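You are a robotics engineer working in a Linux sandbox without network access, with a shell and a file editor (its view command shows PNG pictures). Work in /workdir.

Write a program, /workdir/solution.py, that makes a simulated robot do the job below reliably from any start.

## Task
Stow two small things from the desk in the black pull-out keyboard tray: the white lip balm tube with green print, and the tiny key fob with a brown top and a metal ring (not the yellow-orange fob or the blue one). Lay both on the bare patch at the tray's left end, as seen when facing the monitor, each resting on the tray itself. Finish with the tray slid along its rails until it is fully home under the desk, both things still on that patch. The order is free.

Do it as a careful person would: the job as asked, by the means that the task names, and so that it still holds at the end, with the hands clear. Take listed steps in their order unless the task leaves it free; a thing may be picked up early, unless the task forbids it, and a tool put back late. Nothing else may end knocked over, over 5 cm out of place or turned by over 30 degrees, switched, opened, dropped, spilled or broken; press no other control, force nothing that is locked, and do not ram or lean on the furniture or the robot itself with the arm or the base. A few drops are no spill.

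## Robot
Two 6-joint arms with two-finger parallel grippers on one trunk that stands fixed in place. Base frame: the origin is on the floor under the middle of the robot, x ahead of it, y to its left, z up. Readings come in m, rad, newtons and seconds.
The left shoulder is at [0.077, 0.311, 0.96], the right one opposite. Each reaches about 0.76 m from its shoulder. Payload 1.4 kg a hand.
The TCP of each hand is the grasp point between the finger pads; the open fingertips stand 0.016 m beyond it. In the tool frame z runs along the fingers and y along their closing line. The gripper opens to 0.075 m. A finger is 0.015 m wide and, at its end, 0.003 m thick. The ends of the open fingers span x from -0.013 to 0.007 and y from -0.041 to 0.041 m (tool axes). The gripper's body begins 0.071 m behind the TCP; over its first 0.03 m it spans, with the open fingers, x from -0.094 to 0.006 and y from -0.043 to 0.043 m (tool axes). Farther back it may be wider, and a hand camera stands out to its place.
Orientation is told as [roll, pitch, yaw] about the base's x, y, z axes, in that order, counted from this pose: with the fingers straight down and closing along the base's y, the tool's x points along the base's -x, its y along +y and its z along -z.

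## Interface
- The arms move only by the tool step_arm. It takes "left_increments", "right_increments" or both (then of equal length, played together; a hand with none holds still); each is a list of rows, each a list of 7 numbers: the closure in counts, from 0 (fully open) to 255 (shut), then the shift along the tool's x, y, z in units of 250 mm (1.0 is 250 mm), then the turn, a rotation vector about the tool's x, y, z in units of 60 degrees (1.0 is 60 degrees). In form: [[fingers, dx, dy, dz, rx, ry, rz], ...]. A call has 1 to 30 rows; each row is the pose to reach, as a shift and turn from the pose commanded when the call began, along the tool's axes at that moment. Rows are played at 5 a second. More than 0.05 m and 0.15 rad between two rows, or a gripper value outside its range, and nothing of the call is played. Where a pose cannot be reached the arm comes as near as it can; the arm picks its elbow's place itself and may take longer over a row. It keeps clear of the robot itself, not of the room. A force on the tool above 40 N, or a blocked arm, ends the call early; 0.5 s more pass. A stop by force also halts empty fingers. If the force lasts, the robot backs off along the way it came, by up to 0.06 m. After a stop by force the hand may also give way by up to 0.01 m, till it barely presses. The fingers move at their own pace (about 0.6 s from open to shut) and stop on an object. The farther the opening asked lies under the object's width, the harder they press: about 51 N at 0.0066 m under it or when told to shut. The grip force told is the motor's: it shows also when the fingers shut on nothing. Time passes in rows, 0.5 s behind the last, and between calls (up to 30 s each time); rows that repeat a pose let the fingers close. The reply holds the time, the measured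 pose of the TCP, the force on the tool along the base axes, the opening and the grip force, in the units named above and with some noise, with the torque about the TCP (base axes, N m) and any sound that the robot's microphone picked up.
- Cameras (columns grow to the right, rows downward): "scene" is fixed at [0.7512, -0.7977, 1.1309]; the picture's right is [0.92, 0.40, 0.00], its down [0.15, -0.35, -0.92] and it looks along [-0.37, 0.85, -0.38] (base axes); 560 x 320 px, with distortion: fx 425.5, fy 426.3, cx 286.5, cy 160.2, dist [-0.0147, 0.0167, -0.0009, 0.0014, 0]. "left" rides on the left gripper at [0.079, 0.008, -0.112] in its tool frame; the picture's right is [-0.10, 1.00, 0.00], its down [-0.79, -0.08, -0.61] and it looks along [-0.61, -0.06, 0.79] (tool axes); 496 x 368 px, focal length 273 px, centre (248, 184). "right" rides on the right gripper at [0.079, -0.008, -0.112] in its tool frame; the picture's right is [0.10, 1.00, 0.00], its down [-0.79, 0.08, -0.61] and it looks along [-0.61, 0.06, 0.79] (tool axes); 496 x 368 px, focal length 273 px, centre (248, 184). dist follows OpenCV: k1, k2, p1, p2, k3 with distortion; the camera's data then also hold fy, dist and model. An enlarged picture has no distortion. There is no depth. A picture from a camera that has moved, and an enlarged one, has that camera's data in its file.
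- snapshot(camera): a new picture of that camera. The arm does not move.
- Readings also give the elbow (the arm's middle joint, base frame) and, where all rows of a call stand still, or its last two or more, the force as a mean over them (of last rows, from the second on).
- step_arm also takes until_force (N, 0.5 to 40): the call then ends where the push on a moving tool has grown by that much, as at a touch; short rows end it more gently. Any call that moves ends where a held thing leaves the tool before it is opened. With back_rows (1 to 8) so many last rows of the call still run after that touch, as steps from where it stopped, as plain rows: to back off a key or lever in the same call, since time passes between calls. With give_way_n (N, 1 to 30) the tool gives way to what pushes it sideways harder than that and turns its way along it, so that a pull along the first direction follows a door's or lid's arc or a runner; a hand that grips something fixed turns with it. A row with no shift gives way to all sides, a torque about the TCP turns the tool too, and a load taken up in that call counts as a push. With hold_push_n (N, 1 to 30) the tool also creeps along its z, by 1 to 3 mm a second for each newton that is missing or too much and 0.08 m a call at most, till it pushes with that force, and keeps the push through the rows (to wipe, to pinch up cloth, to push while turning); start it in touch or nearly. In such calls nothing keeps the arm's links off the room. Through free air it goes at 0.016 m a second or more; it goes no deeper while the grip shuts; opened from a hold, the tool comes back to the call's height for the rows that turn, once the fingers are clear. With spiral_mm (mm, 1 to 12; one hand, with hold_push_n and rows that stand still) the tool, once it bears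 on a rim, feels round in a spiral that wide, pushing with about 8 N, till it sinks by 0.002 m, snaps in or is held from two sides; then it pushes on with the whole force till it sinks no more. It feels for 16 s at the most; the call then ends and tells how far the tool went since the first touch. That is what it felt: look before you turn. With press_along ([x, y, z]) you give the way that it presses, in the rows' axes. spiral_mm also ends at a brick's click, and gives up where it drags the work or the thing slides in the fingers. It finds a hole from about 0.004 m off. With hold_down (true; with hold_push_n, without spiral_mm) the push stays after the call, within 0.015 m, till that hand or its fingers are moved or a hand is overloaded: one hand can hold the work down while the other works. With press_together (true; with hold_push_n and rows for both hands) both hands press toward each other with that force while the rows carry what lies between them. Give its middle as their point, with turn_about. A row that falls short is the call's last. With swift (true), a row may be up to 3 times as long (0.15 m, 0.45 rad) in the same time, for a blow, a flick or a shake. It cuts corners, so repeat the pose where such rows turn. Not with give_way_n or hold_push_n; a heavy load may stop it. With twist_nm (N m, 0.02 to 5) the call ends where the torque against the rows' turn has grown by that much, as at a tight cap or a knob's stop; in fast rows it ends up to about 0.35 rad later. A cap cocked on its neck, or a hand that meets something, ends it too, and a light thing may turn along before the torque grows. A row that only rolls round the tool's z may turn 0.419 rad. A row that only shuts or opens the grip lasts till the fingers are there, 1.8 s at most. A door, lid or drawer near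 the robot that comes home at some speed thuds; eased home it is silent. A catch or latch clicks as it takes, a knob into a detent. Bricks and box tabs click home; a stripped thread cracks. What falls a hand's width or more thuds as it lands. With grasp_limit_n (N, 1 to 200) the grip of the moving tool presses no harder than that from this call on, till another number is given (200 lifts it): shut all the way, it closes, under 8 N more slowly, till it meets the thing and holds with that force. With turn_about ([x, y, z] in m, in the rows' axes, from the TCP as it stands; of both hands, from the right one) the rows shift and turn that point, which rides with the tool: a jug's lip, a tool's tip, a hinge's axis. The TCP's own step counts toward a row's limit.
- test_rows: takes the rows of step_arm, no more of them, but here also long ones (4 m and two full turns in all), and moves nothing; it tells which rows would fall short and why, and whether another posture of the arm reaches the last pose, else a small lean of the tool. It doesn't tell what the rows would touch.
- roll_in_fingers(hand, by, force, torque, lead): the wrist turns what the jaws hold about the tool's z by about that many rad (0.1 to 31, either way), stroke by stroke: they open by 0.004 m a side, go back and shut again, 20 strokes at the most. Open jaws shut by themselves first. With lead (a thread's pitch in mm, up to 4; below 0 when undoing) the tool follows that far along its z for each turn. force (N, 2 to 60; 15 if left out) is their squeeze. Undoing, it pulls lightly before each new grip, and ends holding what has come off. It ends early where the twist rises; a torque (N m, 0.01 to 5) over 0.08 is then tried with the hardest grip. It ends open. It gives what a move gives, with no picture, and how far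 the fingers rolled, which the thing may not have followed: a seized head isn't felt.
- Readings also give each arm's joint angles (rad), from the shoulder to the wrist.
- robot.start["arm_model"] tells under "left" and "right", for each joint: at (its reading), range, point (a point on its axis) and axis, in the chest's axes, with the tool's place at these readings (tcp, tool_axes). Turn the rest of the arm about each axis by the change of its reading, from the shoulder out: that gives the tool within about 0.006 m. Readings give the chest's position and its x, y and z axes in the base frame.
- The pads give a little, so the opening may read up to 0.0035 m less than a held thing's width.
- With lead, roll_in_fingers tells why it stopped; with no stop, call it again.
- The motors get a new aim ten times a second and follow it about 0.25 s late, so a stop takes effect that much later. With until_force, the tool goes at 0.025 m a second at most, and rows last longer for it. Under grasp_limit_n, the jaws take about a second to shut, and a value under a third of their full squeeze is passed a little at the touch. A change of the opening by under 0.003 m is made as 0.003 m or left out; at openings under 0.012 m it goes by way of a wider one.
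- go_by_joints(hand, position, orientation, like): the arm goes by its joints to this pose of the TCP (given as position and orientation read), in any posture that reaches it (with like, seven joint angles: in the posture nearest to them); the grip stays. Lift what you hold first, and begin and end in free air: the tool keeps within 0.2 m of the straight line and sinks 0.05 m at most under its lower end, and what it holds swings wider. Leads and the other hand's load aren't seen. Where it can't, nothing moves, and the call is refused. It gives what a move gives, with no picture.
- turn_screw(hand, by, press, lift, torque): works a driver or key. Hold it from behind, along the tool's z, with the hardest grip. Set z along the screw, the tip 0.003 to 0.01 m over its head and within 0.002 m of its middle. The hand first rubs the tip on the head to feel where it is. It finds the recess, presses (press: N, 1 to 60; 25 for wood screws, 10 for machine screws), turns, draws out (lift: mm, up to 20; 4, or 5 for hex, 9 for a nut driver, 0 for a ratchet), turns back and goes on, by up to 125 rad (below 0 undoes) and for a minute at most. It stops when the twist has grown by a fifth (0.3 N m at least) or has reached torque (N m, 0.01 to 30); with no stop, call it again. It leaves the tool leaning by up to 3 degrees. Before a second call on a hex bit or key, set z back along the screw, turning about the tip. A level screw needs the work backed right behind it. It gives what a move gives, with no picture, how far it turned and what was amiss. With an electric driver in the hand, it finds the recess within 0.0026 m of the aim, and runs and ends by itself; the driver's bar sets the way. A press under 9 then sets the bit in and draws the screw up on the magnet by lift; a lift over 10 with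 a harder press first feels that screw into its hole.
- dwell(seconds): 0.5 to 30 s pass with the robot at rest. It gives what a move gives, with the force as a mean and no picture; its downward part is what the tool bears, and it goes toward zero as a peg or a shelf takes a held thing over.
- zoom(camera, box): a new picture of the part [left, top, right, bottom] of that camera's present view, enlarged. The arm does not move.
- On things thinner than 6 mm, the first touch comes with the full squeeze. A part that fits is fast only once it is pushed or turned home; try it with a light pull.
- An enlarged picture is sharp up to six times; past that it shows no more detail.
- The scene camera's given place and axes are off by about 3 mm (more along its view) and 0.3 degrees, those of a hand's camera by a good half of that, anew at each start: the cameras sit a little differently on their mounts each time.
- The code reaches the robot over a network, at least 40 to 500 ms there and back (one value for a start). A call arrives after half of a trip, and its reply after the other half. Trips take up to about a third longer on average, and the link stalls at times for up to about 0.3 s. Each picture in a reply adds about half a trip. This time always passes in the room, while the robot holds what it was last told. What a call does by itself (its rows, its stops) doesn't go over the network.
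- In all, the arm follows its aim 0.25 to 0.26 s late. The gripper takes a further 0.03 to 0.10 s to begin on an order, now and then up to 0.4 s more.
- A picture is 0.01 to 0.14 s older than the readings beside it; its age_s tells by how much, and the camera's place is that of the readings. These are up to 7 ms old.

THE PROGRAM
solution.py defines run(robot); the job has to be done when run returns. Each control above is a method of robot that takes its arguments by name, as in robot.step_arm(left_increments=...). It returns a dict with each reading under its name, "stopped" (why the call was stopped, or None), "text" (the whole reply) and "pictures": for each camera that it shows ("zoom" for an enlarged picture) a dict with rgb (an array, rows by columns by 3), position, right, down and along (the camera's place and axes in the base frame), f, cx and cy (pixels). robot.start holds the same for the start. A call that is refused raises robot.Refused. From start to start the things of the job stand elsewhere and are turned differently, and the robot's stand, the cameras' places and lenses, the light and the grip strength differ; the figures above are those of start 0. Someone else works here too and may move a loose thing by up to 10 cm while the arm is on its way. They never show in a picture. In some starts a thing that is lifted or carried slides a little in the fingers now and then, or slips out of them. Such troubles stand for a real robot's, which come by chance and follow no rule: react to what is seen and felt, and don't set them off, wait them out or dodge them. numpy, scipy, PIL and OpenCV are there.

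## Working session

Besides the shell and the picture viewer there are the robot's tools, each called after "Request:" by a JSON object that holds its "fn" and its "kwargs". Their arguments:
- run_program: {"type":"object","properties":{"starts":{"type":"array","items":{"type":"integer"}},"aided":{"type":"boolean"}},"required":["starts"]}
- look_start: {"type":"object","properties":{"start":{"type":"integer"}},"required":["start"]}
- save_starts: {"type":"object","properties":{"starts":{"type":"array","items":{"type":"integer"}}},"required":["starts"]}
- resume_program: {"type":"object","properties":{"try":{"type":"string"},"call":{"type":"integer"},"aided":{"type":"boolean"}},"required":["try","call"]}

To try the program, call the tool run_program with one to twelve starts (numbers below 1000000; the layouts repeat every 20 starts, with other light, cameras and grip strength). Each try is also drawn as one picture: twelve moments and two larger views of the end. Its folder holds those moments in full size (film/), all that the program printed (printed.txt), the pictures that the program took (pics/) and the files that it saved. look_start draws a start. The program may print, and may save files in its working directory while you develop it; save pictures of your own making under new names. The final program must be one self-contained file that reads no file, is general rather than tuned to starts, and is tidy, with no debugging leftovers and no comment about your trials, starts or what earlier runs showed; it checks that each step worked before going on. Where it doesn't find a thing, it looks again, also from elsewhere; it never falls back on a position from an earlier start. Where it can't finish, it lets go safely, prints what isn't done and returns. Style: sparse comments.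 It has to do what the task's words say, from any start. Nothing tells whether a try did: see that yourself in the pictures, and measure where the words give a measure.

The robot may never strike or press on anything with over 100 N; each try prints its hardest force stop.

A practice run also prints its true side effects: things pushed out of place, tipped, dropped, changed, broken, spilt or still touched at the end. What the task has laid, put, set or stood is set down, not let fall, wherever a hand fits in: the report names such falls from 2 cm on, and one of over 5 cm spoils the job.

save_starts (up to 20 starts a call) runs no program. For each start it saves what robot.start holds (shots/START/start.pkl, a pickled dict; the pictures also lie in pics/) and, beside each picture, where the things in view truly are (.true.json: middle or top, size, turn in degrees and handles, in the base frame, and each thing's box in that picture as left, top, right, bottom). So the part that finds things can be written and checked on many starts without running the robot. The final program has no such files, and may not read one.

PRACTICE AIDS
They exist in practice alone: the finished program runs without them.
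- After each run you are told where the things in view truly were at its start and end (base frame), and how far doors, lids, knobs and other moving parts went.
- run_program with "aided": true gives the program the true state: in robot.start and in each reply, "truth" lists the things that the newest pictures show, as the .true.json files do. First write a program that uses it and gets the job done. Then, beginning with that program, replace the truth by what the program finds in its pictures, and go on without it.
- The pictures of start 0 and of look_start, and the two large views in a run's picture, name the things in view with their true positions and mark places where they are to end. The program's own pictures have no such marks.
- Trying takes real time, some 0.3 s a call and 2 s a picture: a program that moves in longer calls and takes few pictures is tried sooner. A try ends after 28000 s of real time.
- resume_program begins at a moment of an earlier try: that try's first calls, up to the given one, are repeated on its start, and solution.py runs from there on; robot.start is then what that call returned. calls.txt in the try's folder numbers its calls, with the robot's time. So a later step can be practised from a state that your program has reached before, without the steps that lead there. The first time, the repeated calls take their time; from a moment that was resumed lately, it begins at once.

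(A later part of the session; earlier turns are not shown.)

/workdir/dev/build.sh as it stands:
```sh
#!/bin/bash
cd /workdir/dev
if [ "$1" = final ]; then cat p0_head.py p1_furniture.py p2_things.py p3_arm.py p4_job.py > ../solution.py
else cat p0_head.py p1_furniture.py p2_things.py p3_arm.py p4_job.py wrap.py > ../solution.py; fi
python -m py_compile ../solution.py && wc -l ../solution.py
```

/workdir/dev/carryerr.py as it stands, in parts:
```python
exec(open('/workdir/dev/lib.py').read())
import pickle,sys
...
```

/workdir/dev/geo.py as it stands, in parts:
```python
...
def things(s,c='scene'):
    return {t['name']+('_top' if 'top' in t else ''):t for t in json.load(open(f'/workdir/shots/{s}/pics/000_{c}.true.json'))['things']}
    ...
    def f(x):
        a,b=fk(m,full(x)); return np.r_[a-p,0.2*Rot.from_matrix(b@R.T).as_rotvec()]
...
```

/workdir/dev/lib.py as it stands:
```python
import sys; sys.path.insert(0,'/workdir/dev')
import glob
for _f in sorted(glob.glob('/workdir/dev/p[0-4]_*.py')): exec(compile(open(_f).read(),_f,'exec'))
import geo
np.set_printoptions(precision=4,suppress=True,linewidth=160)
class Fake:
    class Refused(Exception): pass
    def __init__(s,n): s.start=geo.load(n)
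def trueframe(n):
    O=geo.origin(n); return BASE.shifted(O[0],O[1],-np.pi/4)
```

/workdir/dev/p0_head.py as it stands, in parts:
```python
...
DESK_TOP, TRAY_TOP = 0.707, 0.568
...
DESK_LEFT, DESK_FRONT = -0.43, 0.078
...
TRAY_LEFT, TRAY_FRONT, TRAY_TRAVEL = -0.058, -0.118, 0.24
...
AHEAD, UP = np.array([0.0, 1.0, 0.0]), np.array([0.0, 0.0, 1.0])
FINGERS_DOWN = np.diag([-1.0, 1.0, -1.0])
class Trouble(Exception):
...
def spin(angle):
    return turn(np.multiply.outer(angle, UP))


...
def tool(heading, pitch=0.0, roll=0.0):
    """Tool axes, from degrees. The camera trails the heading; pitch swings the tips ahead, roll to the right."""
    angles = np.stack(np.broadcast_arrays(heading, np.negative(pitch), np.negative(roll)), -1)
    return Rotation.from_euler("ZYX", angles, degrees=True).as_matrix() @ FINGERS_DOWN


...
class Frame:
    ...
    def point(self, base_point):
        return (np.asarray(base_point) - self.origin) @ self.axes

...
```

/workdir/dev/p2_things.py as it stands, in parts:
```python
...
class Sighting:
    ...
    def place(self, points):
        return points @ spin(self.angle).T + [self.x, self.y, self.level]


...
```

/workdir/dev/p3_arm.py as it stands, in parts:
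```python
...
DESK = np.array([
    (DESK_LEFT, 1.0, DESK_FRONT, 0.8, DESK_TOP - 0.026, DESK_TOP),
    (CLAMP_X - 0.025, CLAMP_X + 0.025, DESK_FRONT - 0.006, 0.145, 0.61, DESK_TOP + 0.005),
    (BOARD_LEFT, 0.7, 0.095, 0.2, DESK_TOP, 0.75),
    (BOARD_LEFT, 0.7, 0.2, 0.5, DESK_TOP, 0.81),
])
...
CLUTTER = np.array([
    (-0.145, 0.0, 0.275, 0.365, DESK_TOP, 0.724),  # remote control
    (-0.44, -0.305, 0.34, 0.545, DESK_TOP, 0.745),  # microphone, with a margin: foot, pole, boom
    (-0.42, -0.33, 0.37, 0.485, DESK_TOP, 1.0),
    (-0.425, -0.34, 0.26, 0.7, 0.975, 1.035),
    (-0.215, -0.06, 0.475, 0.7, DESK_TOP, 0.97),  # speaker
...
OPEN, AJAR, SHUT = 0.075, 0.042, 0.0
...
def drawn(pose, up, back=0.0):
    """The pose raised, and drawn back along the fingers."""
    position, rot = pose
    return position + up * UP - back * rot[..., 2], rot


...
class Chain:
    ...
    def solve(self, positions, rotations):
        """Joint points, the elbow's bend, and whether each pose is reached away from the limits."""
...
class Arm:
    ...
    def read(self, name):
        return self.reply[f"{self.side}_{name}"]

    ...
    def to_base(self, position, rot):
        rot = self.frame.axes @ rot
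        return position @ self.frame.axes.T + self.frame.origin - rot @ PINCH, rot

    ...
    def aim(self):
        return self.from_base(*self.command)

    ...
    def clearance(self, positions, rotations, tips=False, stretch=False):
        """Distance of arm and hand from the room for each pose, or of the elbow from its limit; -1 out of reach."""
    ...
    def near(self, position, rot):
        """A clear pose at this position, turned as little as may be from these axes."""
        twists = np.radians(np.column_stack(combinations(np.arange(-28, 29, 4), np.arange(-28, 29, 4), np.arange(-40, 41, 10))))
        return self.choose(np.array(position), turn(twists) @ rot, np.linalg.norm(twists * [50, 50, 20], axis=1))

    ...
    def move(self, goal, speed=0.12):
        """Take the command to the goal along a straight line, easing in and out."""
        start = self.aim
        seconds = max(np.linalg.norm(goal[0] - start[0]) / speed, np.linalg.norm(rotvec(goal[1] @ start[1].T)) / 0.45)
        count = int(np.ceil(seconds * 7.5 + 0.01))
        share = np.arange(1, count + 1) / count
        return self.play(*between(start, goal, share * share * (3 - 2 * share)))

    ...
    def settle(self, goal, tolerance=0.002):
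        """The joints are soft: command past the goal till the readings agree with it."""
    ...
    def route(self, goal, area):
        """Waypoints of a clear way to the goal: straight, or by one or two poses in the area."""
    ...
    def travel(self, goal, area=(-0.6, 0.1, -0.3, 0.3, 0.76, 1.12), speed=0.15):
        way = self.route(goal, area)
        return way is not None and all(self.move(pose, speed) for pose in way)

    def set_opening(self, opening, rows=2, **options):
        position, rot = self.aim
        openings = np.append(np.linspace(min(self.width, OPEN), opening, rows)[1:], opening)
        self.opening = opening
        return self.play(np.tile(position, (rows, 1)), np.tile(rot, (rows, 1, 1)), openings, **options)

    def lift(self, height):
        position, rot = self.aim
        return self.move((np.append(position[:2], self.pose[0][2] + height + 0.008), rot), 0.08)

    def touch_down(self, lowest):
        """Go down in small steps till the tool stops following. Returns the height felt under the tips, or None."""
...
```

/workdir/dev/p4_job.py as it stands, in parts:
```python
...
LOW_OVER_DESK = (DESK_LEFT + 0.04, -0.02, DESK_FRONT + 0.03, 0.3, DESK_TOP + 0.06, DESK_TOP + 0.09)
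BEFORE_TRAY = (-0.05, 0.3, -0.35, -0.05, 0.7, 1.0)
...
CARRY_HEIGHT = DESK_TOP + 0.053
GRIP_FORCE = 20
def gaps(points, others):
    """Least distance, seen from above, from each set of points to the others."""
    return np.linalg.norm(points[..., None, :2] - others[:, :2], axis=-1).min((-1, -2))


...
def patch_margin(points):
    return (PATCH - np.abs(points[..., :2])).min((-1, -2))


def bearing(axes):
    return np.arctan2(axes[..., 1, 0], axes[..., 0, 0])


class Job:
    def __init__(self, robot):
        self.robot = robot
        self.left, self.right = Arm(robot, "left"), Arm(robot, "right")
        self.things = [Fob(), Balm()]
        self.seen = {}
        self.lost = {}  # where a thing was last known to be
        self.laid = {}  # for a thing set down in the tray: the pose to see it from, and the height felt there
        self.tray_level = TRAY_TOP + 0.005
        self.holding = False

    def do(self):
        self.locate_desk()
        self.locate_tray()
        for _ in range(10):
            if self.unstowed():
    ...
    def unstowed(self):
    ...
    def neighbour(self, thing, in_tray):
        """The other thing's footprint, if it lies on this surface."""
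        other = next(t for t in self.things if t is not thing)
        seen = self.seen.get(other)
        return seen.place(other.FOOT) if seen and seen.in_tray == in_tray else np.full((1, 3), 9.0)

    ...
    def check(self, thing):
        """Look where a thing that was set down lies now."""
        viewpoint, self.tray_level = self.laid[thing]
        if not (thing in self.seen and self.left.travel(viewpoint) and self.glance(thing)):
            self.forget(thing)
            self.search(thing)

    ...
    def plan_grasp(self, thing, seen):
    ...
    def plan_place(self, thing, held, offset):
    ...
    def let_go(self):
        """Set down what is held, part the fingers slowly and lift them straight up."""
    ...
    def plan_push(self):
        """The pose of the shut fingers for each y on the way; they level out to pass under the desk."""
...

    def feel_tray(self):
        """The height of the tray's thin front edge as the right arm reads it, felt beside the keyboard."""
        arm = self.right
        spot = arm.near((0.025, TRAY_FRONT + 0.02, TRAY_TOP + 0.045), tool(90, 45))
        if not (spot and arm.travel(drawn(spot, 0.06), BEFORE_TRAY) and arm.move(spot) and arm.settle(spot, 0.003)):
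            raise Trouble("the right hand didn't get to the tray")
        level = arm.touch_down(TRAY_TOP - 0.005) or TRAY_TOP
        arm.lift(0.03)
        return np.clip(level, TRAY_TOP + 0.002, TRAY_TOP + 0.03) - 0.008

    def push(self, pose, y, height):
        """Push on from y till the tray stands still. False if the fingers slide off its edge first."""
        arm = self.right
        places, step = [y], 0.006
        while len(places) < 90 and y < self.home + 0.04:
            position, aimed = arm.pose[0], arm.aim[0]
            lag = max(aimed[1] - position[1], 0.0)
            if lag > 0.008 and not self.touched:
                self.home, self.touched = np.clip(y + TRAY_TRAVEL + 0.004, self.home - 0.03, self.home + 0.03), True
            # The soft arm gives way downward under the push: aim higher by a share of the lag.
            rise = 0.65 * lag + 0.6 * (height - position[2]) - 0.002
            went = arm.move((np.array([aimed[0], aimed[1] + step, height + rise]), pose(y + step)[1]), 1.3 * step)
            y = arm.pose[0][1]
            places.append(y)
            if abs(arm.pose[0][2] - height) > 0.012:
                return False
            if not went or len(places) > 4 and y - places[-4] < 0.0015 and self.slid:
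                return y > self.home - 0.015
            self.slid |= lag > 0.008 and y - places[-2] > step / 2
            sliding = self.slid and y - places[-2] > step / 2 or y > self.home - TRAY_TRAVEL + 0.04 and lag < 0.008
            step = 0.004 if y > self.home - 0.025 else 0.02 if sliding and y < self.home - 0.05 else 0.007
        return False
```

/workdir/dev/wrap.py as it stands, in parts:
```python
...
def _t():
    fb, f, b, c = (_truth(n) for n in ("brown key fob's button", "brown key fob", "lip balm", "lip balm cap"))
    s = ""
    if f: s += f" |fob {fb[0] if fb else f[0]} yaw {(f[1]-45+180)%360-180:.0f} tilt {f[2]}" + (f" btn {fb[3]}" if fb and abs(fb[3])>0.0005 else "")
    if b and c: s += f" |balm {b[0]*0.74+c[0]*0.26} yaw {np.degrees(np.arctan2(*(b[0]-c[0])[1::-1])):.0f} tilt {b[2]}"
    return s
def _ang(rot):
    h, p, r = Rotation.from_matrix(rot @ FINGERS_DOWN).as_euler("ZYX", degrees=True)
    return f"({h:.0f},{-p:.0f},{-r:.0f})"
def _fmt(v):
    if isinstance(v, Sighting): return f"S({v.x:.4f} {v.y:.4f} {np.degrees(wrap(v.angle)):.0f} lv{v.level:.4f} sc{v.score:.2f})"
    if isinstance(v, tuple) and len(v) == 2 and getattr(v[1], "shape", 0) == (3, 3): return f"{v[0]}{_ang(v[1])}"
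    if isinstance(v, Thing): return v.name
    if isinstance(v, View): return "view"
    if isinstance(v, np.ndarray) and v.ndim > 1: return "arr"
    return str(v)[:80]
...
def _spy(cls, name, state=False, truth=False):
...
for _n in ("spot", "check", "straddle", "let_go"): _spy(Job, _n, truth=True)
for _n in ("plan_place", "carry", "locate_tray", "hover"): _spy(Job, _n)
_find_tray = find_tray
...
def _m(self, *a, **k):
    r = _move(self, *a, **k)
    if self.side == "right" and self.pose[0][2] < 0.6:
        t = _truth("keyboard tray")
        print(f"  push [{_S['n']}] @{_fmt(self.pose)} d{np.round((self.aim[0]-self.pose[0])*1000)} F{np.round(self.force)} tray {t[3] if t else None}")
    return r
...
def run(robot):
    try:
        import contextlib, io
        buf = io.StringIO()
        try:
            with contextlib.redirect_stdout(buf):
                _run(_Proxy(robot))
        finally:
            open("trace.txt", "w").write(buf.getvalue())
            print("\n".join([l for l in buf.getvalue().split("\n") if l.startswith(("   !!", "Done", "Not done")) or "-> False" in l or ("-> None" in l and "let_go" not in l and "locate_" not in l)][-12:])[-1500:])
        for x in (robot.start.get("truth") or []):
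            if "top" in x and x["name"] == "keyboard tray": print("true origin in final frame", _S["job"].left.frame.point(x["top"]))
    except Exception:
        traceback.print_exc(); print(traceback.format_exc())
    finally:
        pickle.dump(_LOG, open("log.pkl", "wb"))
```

```bash
cd /workdir/dev; python - <<'E'
s=open('p4_job.py').read()
i=s.index('    def feel_tray(self):')
s=s[:i]+'''    def feel_tray(self):
        """The height at which to push the tray's thin front edge, felt from above beside the keyboard."""
        arm = self.right
        spot = arm.near((0.025, TRAY_FRONT + 0.02, TRAY_TOP + 0.045), tool(90, 45))
        if not (spot and arm.travel(drawn(spot, 0.06), BEFORE_TRAY) and arm.move(spot) and arm.settle(spot, 0.003)):
            raise Trouble("the right hand didn't get to the tray")
        level = arm.touch_down(TRAY_TOP - 0.005) or TRAY_TOP + 0.005
        arm.lift(0.02)
        return np.clip(level, TRAY_TOP, TRAY_TOP + 0.03) - 0.011

    def push(self, pose, height):
        """Push on till the tray stands at its stop. False if the fingers slide off its edge, or it sticks."""
        arm, step, still = self.right, 0.007, 0
        for _ in range(100):
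            aimed, before = arm.aim[0], arm.pose[0]
            # The soft arm gives way downward under the push: aim higher by a share of its lag.
            rise = 0.65 * max(aimed[1] - before[1], 0.0) + 0.6 * (height - before[2])
            went = arm.move((np.array([aimed[0], aimed[1] + step, height + rise]), pose(before[1] + step)[1]), 1.3 * step)
            _, y, z = arm.pose[0]
            lag, force = arm.aim[0][1] - y, -arm.force[1]
            if abs(z - height) > 0.012:
                return False
            if self.doubt > 0.015 and lag > 0.009 and y < TRAY_FRONT + 0.03:
                self.home, self.doubt = y + TRAY_TRAVEL + 0.008, 0.015
            sliding = y - before[1] > 0.4 * step
            still = 0 if sliding else still + 1
            if sliding and lag > 0.5 * self.drag[0]:
                self.drag = lag, force
            stopped = still > 2 and (lag > self.drag[0] + 0.013 or force > self.drag[1] + 8)
            if not went or lag > 0.075 or force > 32 or y > self.home + 0.04 or stopped and y > self.home - self.doubt:
                return abs(y - self.home) < self.doubt
            under_way = sliding and self.home - TRAY_TRAVEL + 0.012 < y < self.home - self.doubt - 0.03
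            step = 0.02 if under_way else 0.004 if y > self.home - self.doubt - 0.01 else 0.007
        return False

    def close_tray(self):
        arm = self.right
        arm.set_opening(SHUT, grasp_limit_n=GRIP_FORCE)
        height = self.feel_tray()
        arm.room = np.vstack([DESK, CLUTTER])
        pose, y = self.plan_push(), TRAY_FRONT - 0.035

        def at(y, z):
            position, rot = pose(y)
            return np.append(position[:2], z), rot

        if not arm.move(at(y, height + 0.04)):
            raise Trouble("the right hand didn't get before the tray")
        for _ in range(4):
            if not (arm.move(at(y, height), 0.06) and arm.settle(at(y, height))):
                break
            self.tray_home = self.push(pose, height)
            _, y, z = arm.pose[0]
            height += 0.004 * np.sign(height - z) * (abs(height - z) > 0.008)
            y -= 0.045
            arm.move(at(y, z), 0.06)
            if self.tray_home:
                break
        arm.move(at(min(y - 0.02, TRAY_FRONT + 0.07), height))
        if not self.tray_home:
            raise Trouble("the tray didn't slide all the way")


def run(robot):
    job = Job(robot)
    try:
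        job.do()
        print("Done: the key fob and the lip balm lie on the patch, and the tray is home.")
    except (Trouble, robot.Refused) as trouble:
        undone = [f"the {thing.name} isn't stowed" for thing in job.unstowed()] + ["the tray isn't home"]
        print(f"Not done ({trouble}): {', '.join(undone)}.")
        if job.holding:
            job.let_go()
'''
s=s.replace('''        self.holding = False

    def do(self):''','''        self.holding = False
        self.home, self.doubt = TRAY_FRONT + TRAY_TRAVEL + 0.008, 0.035  # where the pushing fingers should end
        self.drag = 0.0, 0.0  # the arm's lag and push while the tray slides
        self.tray_home = False

    def do(self):''')
open('p4_job.py','w').write(s)
w=open('wrap.py').read()
w=w.replace('''for _n in ("plan_place", "carry", "locate_tray", "hover"): _spy(Job, _n)''','''for _n in ("plan_place", "carry", "locate_tray", "hover", "feel_tray", "push", "search", "pick"): _spy(Job, _n)''')
w=w.replace('''("-> None" in l and "let_go" not in l and "locate_" not in l)''','''("-> None" in l and "let_go" not in l and "locate_" not in l and "check(" not in l)''')
w=w.replace('''sc{v.score:.2f})''','''sc{v.score:.2f} su{v.sureness:.2f})''')
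w=w.replace('''self.pose[0][2] < 0.6:''','''self.pose[0][2] < 0.62:''')
open('wrap.py','w').write(w)
E
./build.sh; cat > /tmp/t.py <<'E'
exec(open('/workdir/dev/lib.py').read())
import time
def ang(rot):
    h, p, r = Rotation.from_matrix(rot @ FINGERS_DOWN).as_euler("ZYX", degrees=True)
    return f"({h:.0f},{-p:.0f},{-r:.0f})"
def bend(arm,pose):
    tcp,rot=arm.to_base(pose[0][None],pose[1][None]); return arm.chain.solve(tcp,rot)[1][0]
for n in map(int,sys.argv[1:]) if sys.argv[1:] else range(20):
    j=Job(Fake(n)); f=trueframe(n); j.left.frame=j.right.frame=f
    th={}
    for c in ('scene','left','right'): th.update(geo.things(n,c))
    fob,balm=j.things
    k=th['brown key fob']; a=np.radians(k['yaw']-45)
    c=f.point(k['centre'])-spin(a)@[0.010,-0.011,0]
    sf=Sighting(c[0],c[1],a,DESK_TOP,1); sb=Sighting(-0.168,0.137,np.pi/2,DESK_TOP,1)
    j.seen={fob:sf,balm:sb}
    line=f'{n} base {f.point(j.left.chain.points[0])[:2].round(2)} '
    for t,s in ((fob,sf),(balm,sb)):
        t0=time.time()
        g=j.plan_grasp(t,s); held=g[1].T@spin(s.angle); t1=time.time()
        p=j.plan_place(t,held,0.0); t2=time.time()
        if p is None: line+=' NO PLACE'; continue
        ax=p[1]@held
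        j.seen[t]=Sighting(*p[0][:2],np.arctan2(ax[1,0],ax[0,0]),TRAY_TOP,1); j.laid[t]=1
        cl=min(j.left.clearance(p[0]+np.outer([0,.04,.07,.1,.17],UP),np.tile(p[1],(5,1,1))))
        j.left.command=j.left.to_base(np.append(g[0][:2],CARRY_HEIGHT),g[1])
        e=j.left.near((-0.015,DESK_FRONT+0.03,CARRY_HEIGHT+0.012),p[1]); way=j.left.route(e,LOW_OVER_DESK)
        line+=f'| {g[0][:2].round(2)}{ang(g[1])} c{j.left.clearance(g[0][None],g[1][None])[0]:.3f} -> {p[0][:2].round(3)}{ang(p[1])} b{bend(j.left,p):.2f} tilt{np.degrees(np.arccos(ax[2,2])):.0f} yaw{np.degrees(bearing(ax)):.0f} c{cl:.3f} g{gaps(j.seen[t].place(t.FOOT),j.neighbour(t,True)):.3f} m{patch_margin(j.seen[t].place(t.FOOT)):.3f} w{len(way) if way else None} {t2-t0:.1f}s'
    spot=j.right.near((0.025, TRAY_FRONT + 0.02, TRAY_TOP + 0.045), tool(90, 45))
    j.right.room=np.vstack([DESK,CLUTTER])
    pp=j.plan_push()
    e=pp(0.13); far=j.right.clearance((e[0]+[0,.05,.025])[None],e[1][None])[0]
    print(line,'| feel',spot and ang(spot[1]),'push',pp(-0.15)[0][0].round(2),ang(pp(-0.15)[1]),ang(e[1]),f'b{bend(j.right,e):.2f} far{far:.3f}')
E
python /tmp/t.py
```

```text
1111 ../solution.py
0 base [-0.6  -0.01] | [-0.36  0.15](12,20,-0) c0.034 -> [-0.015  0.016](10,36,-12) b0.88 tilt19 yaw14 c0.023 g12.713 m0.027 w1 4.0s| [-0.17  0.14](90,12,-0) c0.035 -> [-0.024 -0.04 ](90,12,20) b0.86 tilt20 yaw86 c0.024 g0.016 m0.017 w1 0.8s | feel (90,45,-0) push 0.06 (90,48,-0) (90,84,-0) b0.96 far-0.015
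1 base [-0.55 -0.06] | [-0.31  0.23](64,24,-5) c0.030 -> [0.017 0.009](0,32,-8) b1.03 tilt8 yaw-179 c0.026 g12.698 m0.027 w1 1.6s| [-0.17  0.14](90,12,-0) c0.035 -> [-0.024 -0.04 ](90,12,8) b0.91 tilt8 yaw88 c0.031 g0.023 m0.017 w1 0.8s | feel (90,45,-0) push 0.04 (90,48,-0) (90,81,0) b0.89 far-1.000
2 base [-0.5   0.04] | [-0.21  0.26](31,20,-0) c0.034 -> [-0.014  0.02 ](0,16,-12) b1.15 tilt12 yaw4 c0.023 g12.712 m0.030 w1 2.9s| [-0.17  0.14](90,12,-0) c0.035 -> [-0.024 -0.04 ](90,12,-0) b0.99 tilt0 yaw90 c0.035 g0.019 m0.017 w1 1.0s | feel (100,45,-0) push 0.2 (90,48,-0) (90,87,-0) b1.02 far-0.010
3 base [-0.55 -0.06] | [-0.32  0.24](130,28,-0) c0.031 -> [0.018 0.01 ](0,32,-8) b1.03 tilt8 yaw-176 c0.026 g12.697 m0.026 w1 1.6s| [-0.17  0.14](90,12,-0) c0.035 -> [-0.024 -0.04 ](90,12,8) b0.91 tilt8 yaw88 c0.031 g0.023 m0.017 w1 0.8s | feel (90,45,-0) push 0.04 (90,48,-0) (90,81,0) b0.89 far-1.000
4 base [-0.55  0.04] | [-0.25  0.26](77,24,-0) c0.029 -> [0.018 0.01 ](0,32,-8) b1.00 tilt11 yaw-177 c0.026 g12.697 m0.026 w1 1.8s| [-0.17  0.14](90,12,-0) c0.035 -> [-0.024 -0.04 ](90,12,12) b1.00 tilt12 yaw88 c0.028 g0.023 m0.017 w1 0.7s | feel (90,45,-0) push 0.14 (90,48,-0) (90,84,-0) b1.14 far-0.015
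5 base [-0.6  -0.01] | [-0.23  0.13](-36,20,0) c0.034 -> [0.019 0.002](10,44,0) b0.90 tilt24 yaw-170 c0.024 g12.702 m0.024 w1 3.8s| [-0.17  0.14](90,12,-0) c0.035 -> [-0.024 -0.04 ](100,12,24) b0.99 tilt23 yaw95 c0.021 g0.023 m0.016 w1 0.9s | feel (90,45,-0) push 0.06 (90,48,-0) (90,84,-0) b0.96 far-0.015
6 base [-0.55 -0.01] | [-0.22  0.12](102,20,-0) c0.034 -> [-0.002  0.02 ](-0,24,-12) b0.92 tilt12 yaw4 c0.023 g12.703 m0.026 w1 2.7s| [-0.17  0.14](90,12,-0) c0.035 -> [-0.024 -0.04 ](90,12,8) b0.90 tilt8 yaw88 c0.031 g0.019 m0.017 w1 0.8s | feel (90,45,-0) push 0.08 (90,48,-0) (90,87,-0) b1.00 far-0.010
7 base [-0.55 -0.06] | [-0.24  0.27](78,20,-0) c0.034 -> [0.017 0.009](0,28,-4) b0.88 tilt9 yaw-179 c0.022 g12.698 m0.027 w1 2.0s| [-0.17  0.14](90,12,-0) c0.035 -> [-0.024 -0.04 ](90,12,8) b0.91 tilt8 yaw88 c0.031 g0.023 m0.017 w1 0.8s | feel (90,45,-0) push 0.04 (90,48,-0) (90,81,0) b0.89 far-1.000
8 base [-0.55  0.04] | [-0.24  0.1 ](110,20,-0) c0.034 -> [-0.002  0.02 ](0,28,-12) b1.02 tilt14 yaw4 c0.023 g12.703 m0.026 w1 3.1s| [-0.17  0.14](90,12,-0) c0.035 -> [-0.024 -0.04 ](90,12,12) b1.00 tilt12 yaw88 c0.028 g0.019 m0.017 w1 0.8s | feel (90,45,-0) push 0.14 (90,48,-0) (90,84,-0) b1.14 far-0.015
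9 base [-0.5  -0.06] | [-0.23  0.16](74,20,-0) c0.034 -> [ 0.017 -0.001](0,24,-0) b1.21 tilt4 yaw-180 c0.027 g12.705 m0.027 w1 1.7s| [-0.17  0.14](90,12,-0) c0.035 -> [-0.024 -0.04 ](90,12,-0) b1.08 tilt0 yaw90 c0.035 g0.018 m0.017 w1 0.9s | feel (90,45,-0) push 0.04 (90,48,-0) (90,84,-0) b0.96 far-1.000
10 base [-0.5  -0.01] | [-0.24  0.25](37,20,-0) c0.034 -> [-0.014  0.02 ](0,16,-12) b1.20 tilt12 yaw4 c0.023 g12.712 m0.030 w1 2.5s| [-0.17  0.14](90,12,-0) c0.035 -> [-0.024 -0.04 ](90,12,-0) b1.06 tilt0 yaw90 c0.035 g0.019 m0.017 w1 0.8s | feel (90,45,-0) push 0.12 (90,48,-0) (90,84,-0) b1.10 far-0.015
11 base [-0.5  -0.06] | [-0.31  0.26](24,-8,-5) c0.029 -> [-0.002  0.017](-20,8,-12) b0.94 tilt17 yaw159 c0.025 g12.701 m0.035 w1 1.4s| [-0.17  0.14](90,12,-0) c0.035 -> [-0.024 -0.04 ](90,12,-0) b1.08 tilt0 yaw90 c0.035 g0.019 m0.017 w1 0.9s | feel (90,45,-0) push 0.04 (90,48,-0) (90,84,-0) b0.96 far-1.000
12 base [-0.5   0.04] | [-0.3   0.28](2,-8,-0) c0.022 -> [-0.002  0.016](-20,8,-12) b0.87 tilt20 yaw158 c0.025 g12.700 m0.035 w1 1.6s| [-0.17  0.14](90,12,-0) c0.035 -> [-0.024 -0.04 ](90,12,-0) b0.99 tilt0 yaw90 c0.035 g0.019 m0.017 w1 0.7s | feel (100,45,-0) push 0.2 (90,48,-0) (90,87,-0) b1.02 far-0.010
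13 base [-0.55 -0.01] | [-0.19  0.27](1,20,0) c0.032 -> [0.018 0.01 ](0,28,-8) b0.90 tilt11 yaw-177 c0.027 g12.697 m0.026 w1 1.9s| [-0.17  0.14](90,12,-0) c0.035 -> [-0.024 -0.04 ](90,12,8) b0.90 tilt8 yaw88 c0.031 g0.023 m0.017 w1 0.7s | feel (90,45,-0) push 0.08 (90,48,-0) (90,84,-0) b1.07 far-0.015
14 base [-0.6  -0.01] | [-0.24  0.16](109,20,-0) c0.034 -> [0.019 0.002](10,44,0) b0.90 tilt24 yaw-170 c0.024 g12.702 m0.024 w1 3.2s| [-0.17  0.14](90,12,-0) c0.035 -> [-0.024 -0.04 ](100,12,24) b0.99 tilt23 yaw95 c0.021 g0.023 m0.016 w1 0.7s | feel (90,45,-0) push 0.06 (90,48,-0) (90,84,-0) b0.96 far-0.015
15 base [-0.55 -0.01] | [-0.25  0.25](147,20,-0) c0.034 -> [-0.002  0.02 ](-0,24,-12) b0.92 tilt12 yaw4 c0.023 g12.703 m0.026 w1 2.4s| [-0.17  0.14](90,12,-0) c0.035 -> [-0.024 -0.04 ](90,12,8) b0.90 tilt8 yaw88 c0.031 g0.019 m0.017 w1 0.8s | feel (90,45,-0) push 0.08 (90,48,-0) (90,87,-0) b1.00 far-0.010
16 base [-0.55 -0.06] | [-0.37  0.25](147,40,-0) c0.026 -> [-0.017  0.025](60,44,-4) b1.03 tilt5 yaw78 c0.017 g12.684 m0.026 w1 1.9s| [-0.17  0.14](90,12,-0) c0.035 -> [-0.024 -0.04 ](90,12,8) b0.92 tilt8 yaw88 c0.031 g0.023 m0.017 w1 0.8s | feel (90,45,-0) push 0.04 (90,48,-0) (90,81,0) b0.89 far-1.000
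17 base [-0.6  -0.01] | [-0.3   0.25](50,28,-5) c0.029 -> [-0.015  0.017](10,36,-12) b0.88 tilt10 yaw13 c0.023 g12.713 m0.027 w1 2.9s| [-0.17  0.14](90,12,-0) c0.035 -> [-0.024 -0.04 ](90,12,20) b0.87 tilt20 yaw86 c0.024 g0.016 m0.017 w1 0.7s | feel (90,45,-0) push 0.06 (90,48,-0) (90,84,-0) b0.96 far-0.015
18 base [-0.55 -0.01] | [-0.33  0.17](-1,16,-0) c0.034 -> [-0.014  0.02 ](-0,20,-12) b0.88 tilt12 yaw3 c0.022 g12.711 m0.030 w1 2.6s| [-0.17  0.14](90,12,-0) c0.035 -> [-0.024 -0.04 ](90,12,8) b0.90 tilt8 yaw88 c0.031 g0.020 m0.017 w1 0.8s | feel (90,45,-0) push 0.08 (90,48,-0) (90,87,-0) b1.00 far-0.010
19 base [-0.55  0.04] | [-0.35  0.17](84,16,-5) c0.032 -> [0.017 0.009](0,28,-4) b0.89 tilt12 yaw180 c0.023 g12.698 m0.027 w1 2.0s| [-0.17  0.14](90,12,-0) c0.035 -> [-0.024 -0.04 ](90,12,12) b1.01 tilt12 yaw88 c0.028 g0.023 m0.017 w1 0.6s | feel (90,45,-0) push 0.14 (90,48,-0) (90,84,-0) b1.14 far-0.015
```

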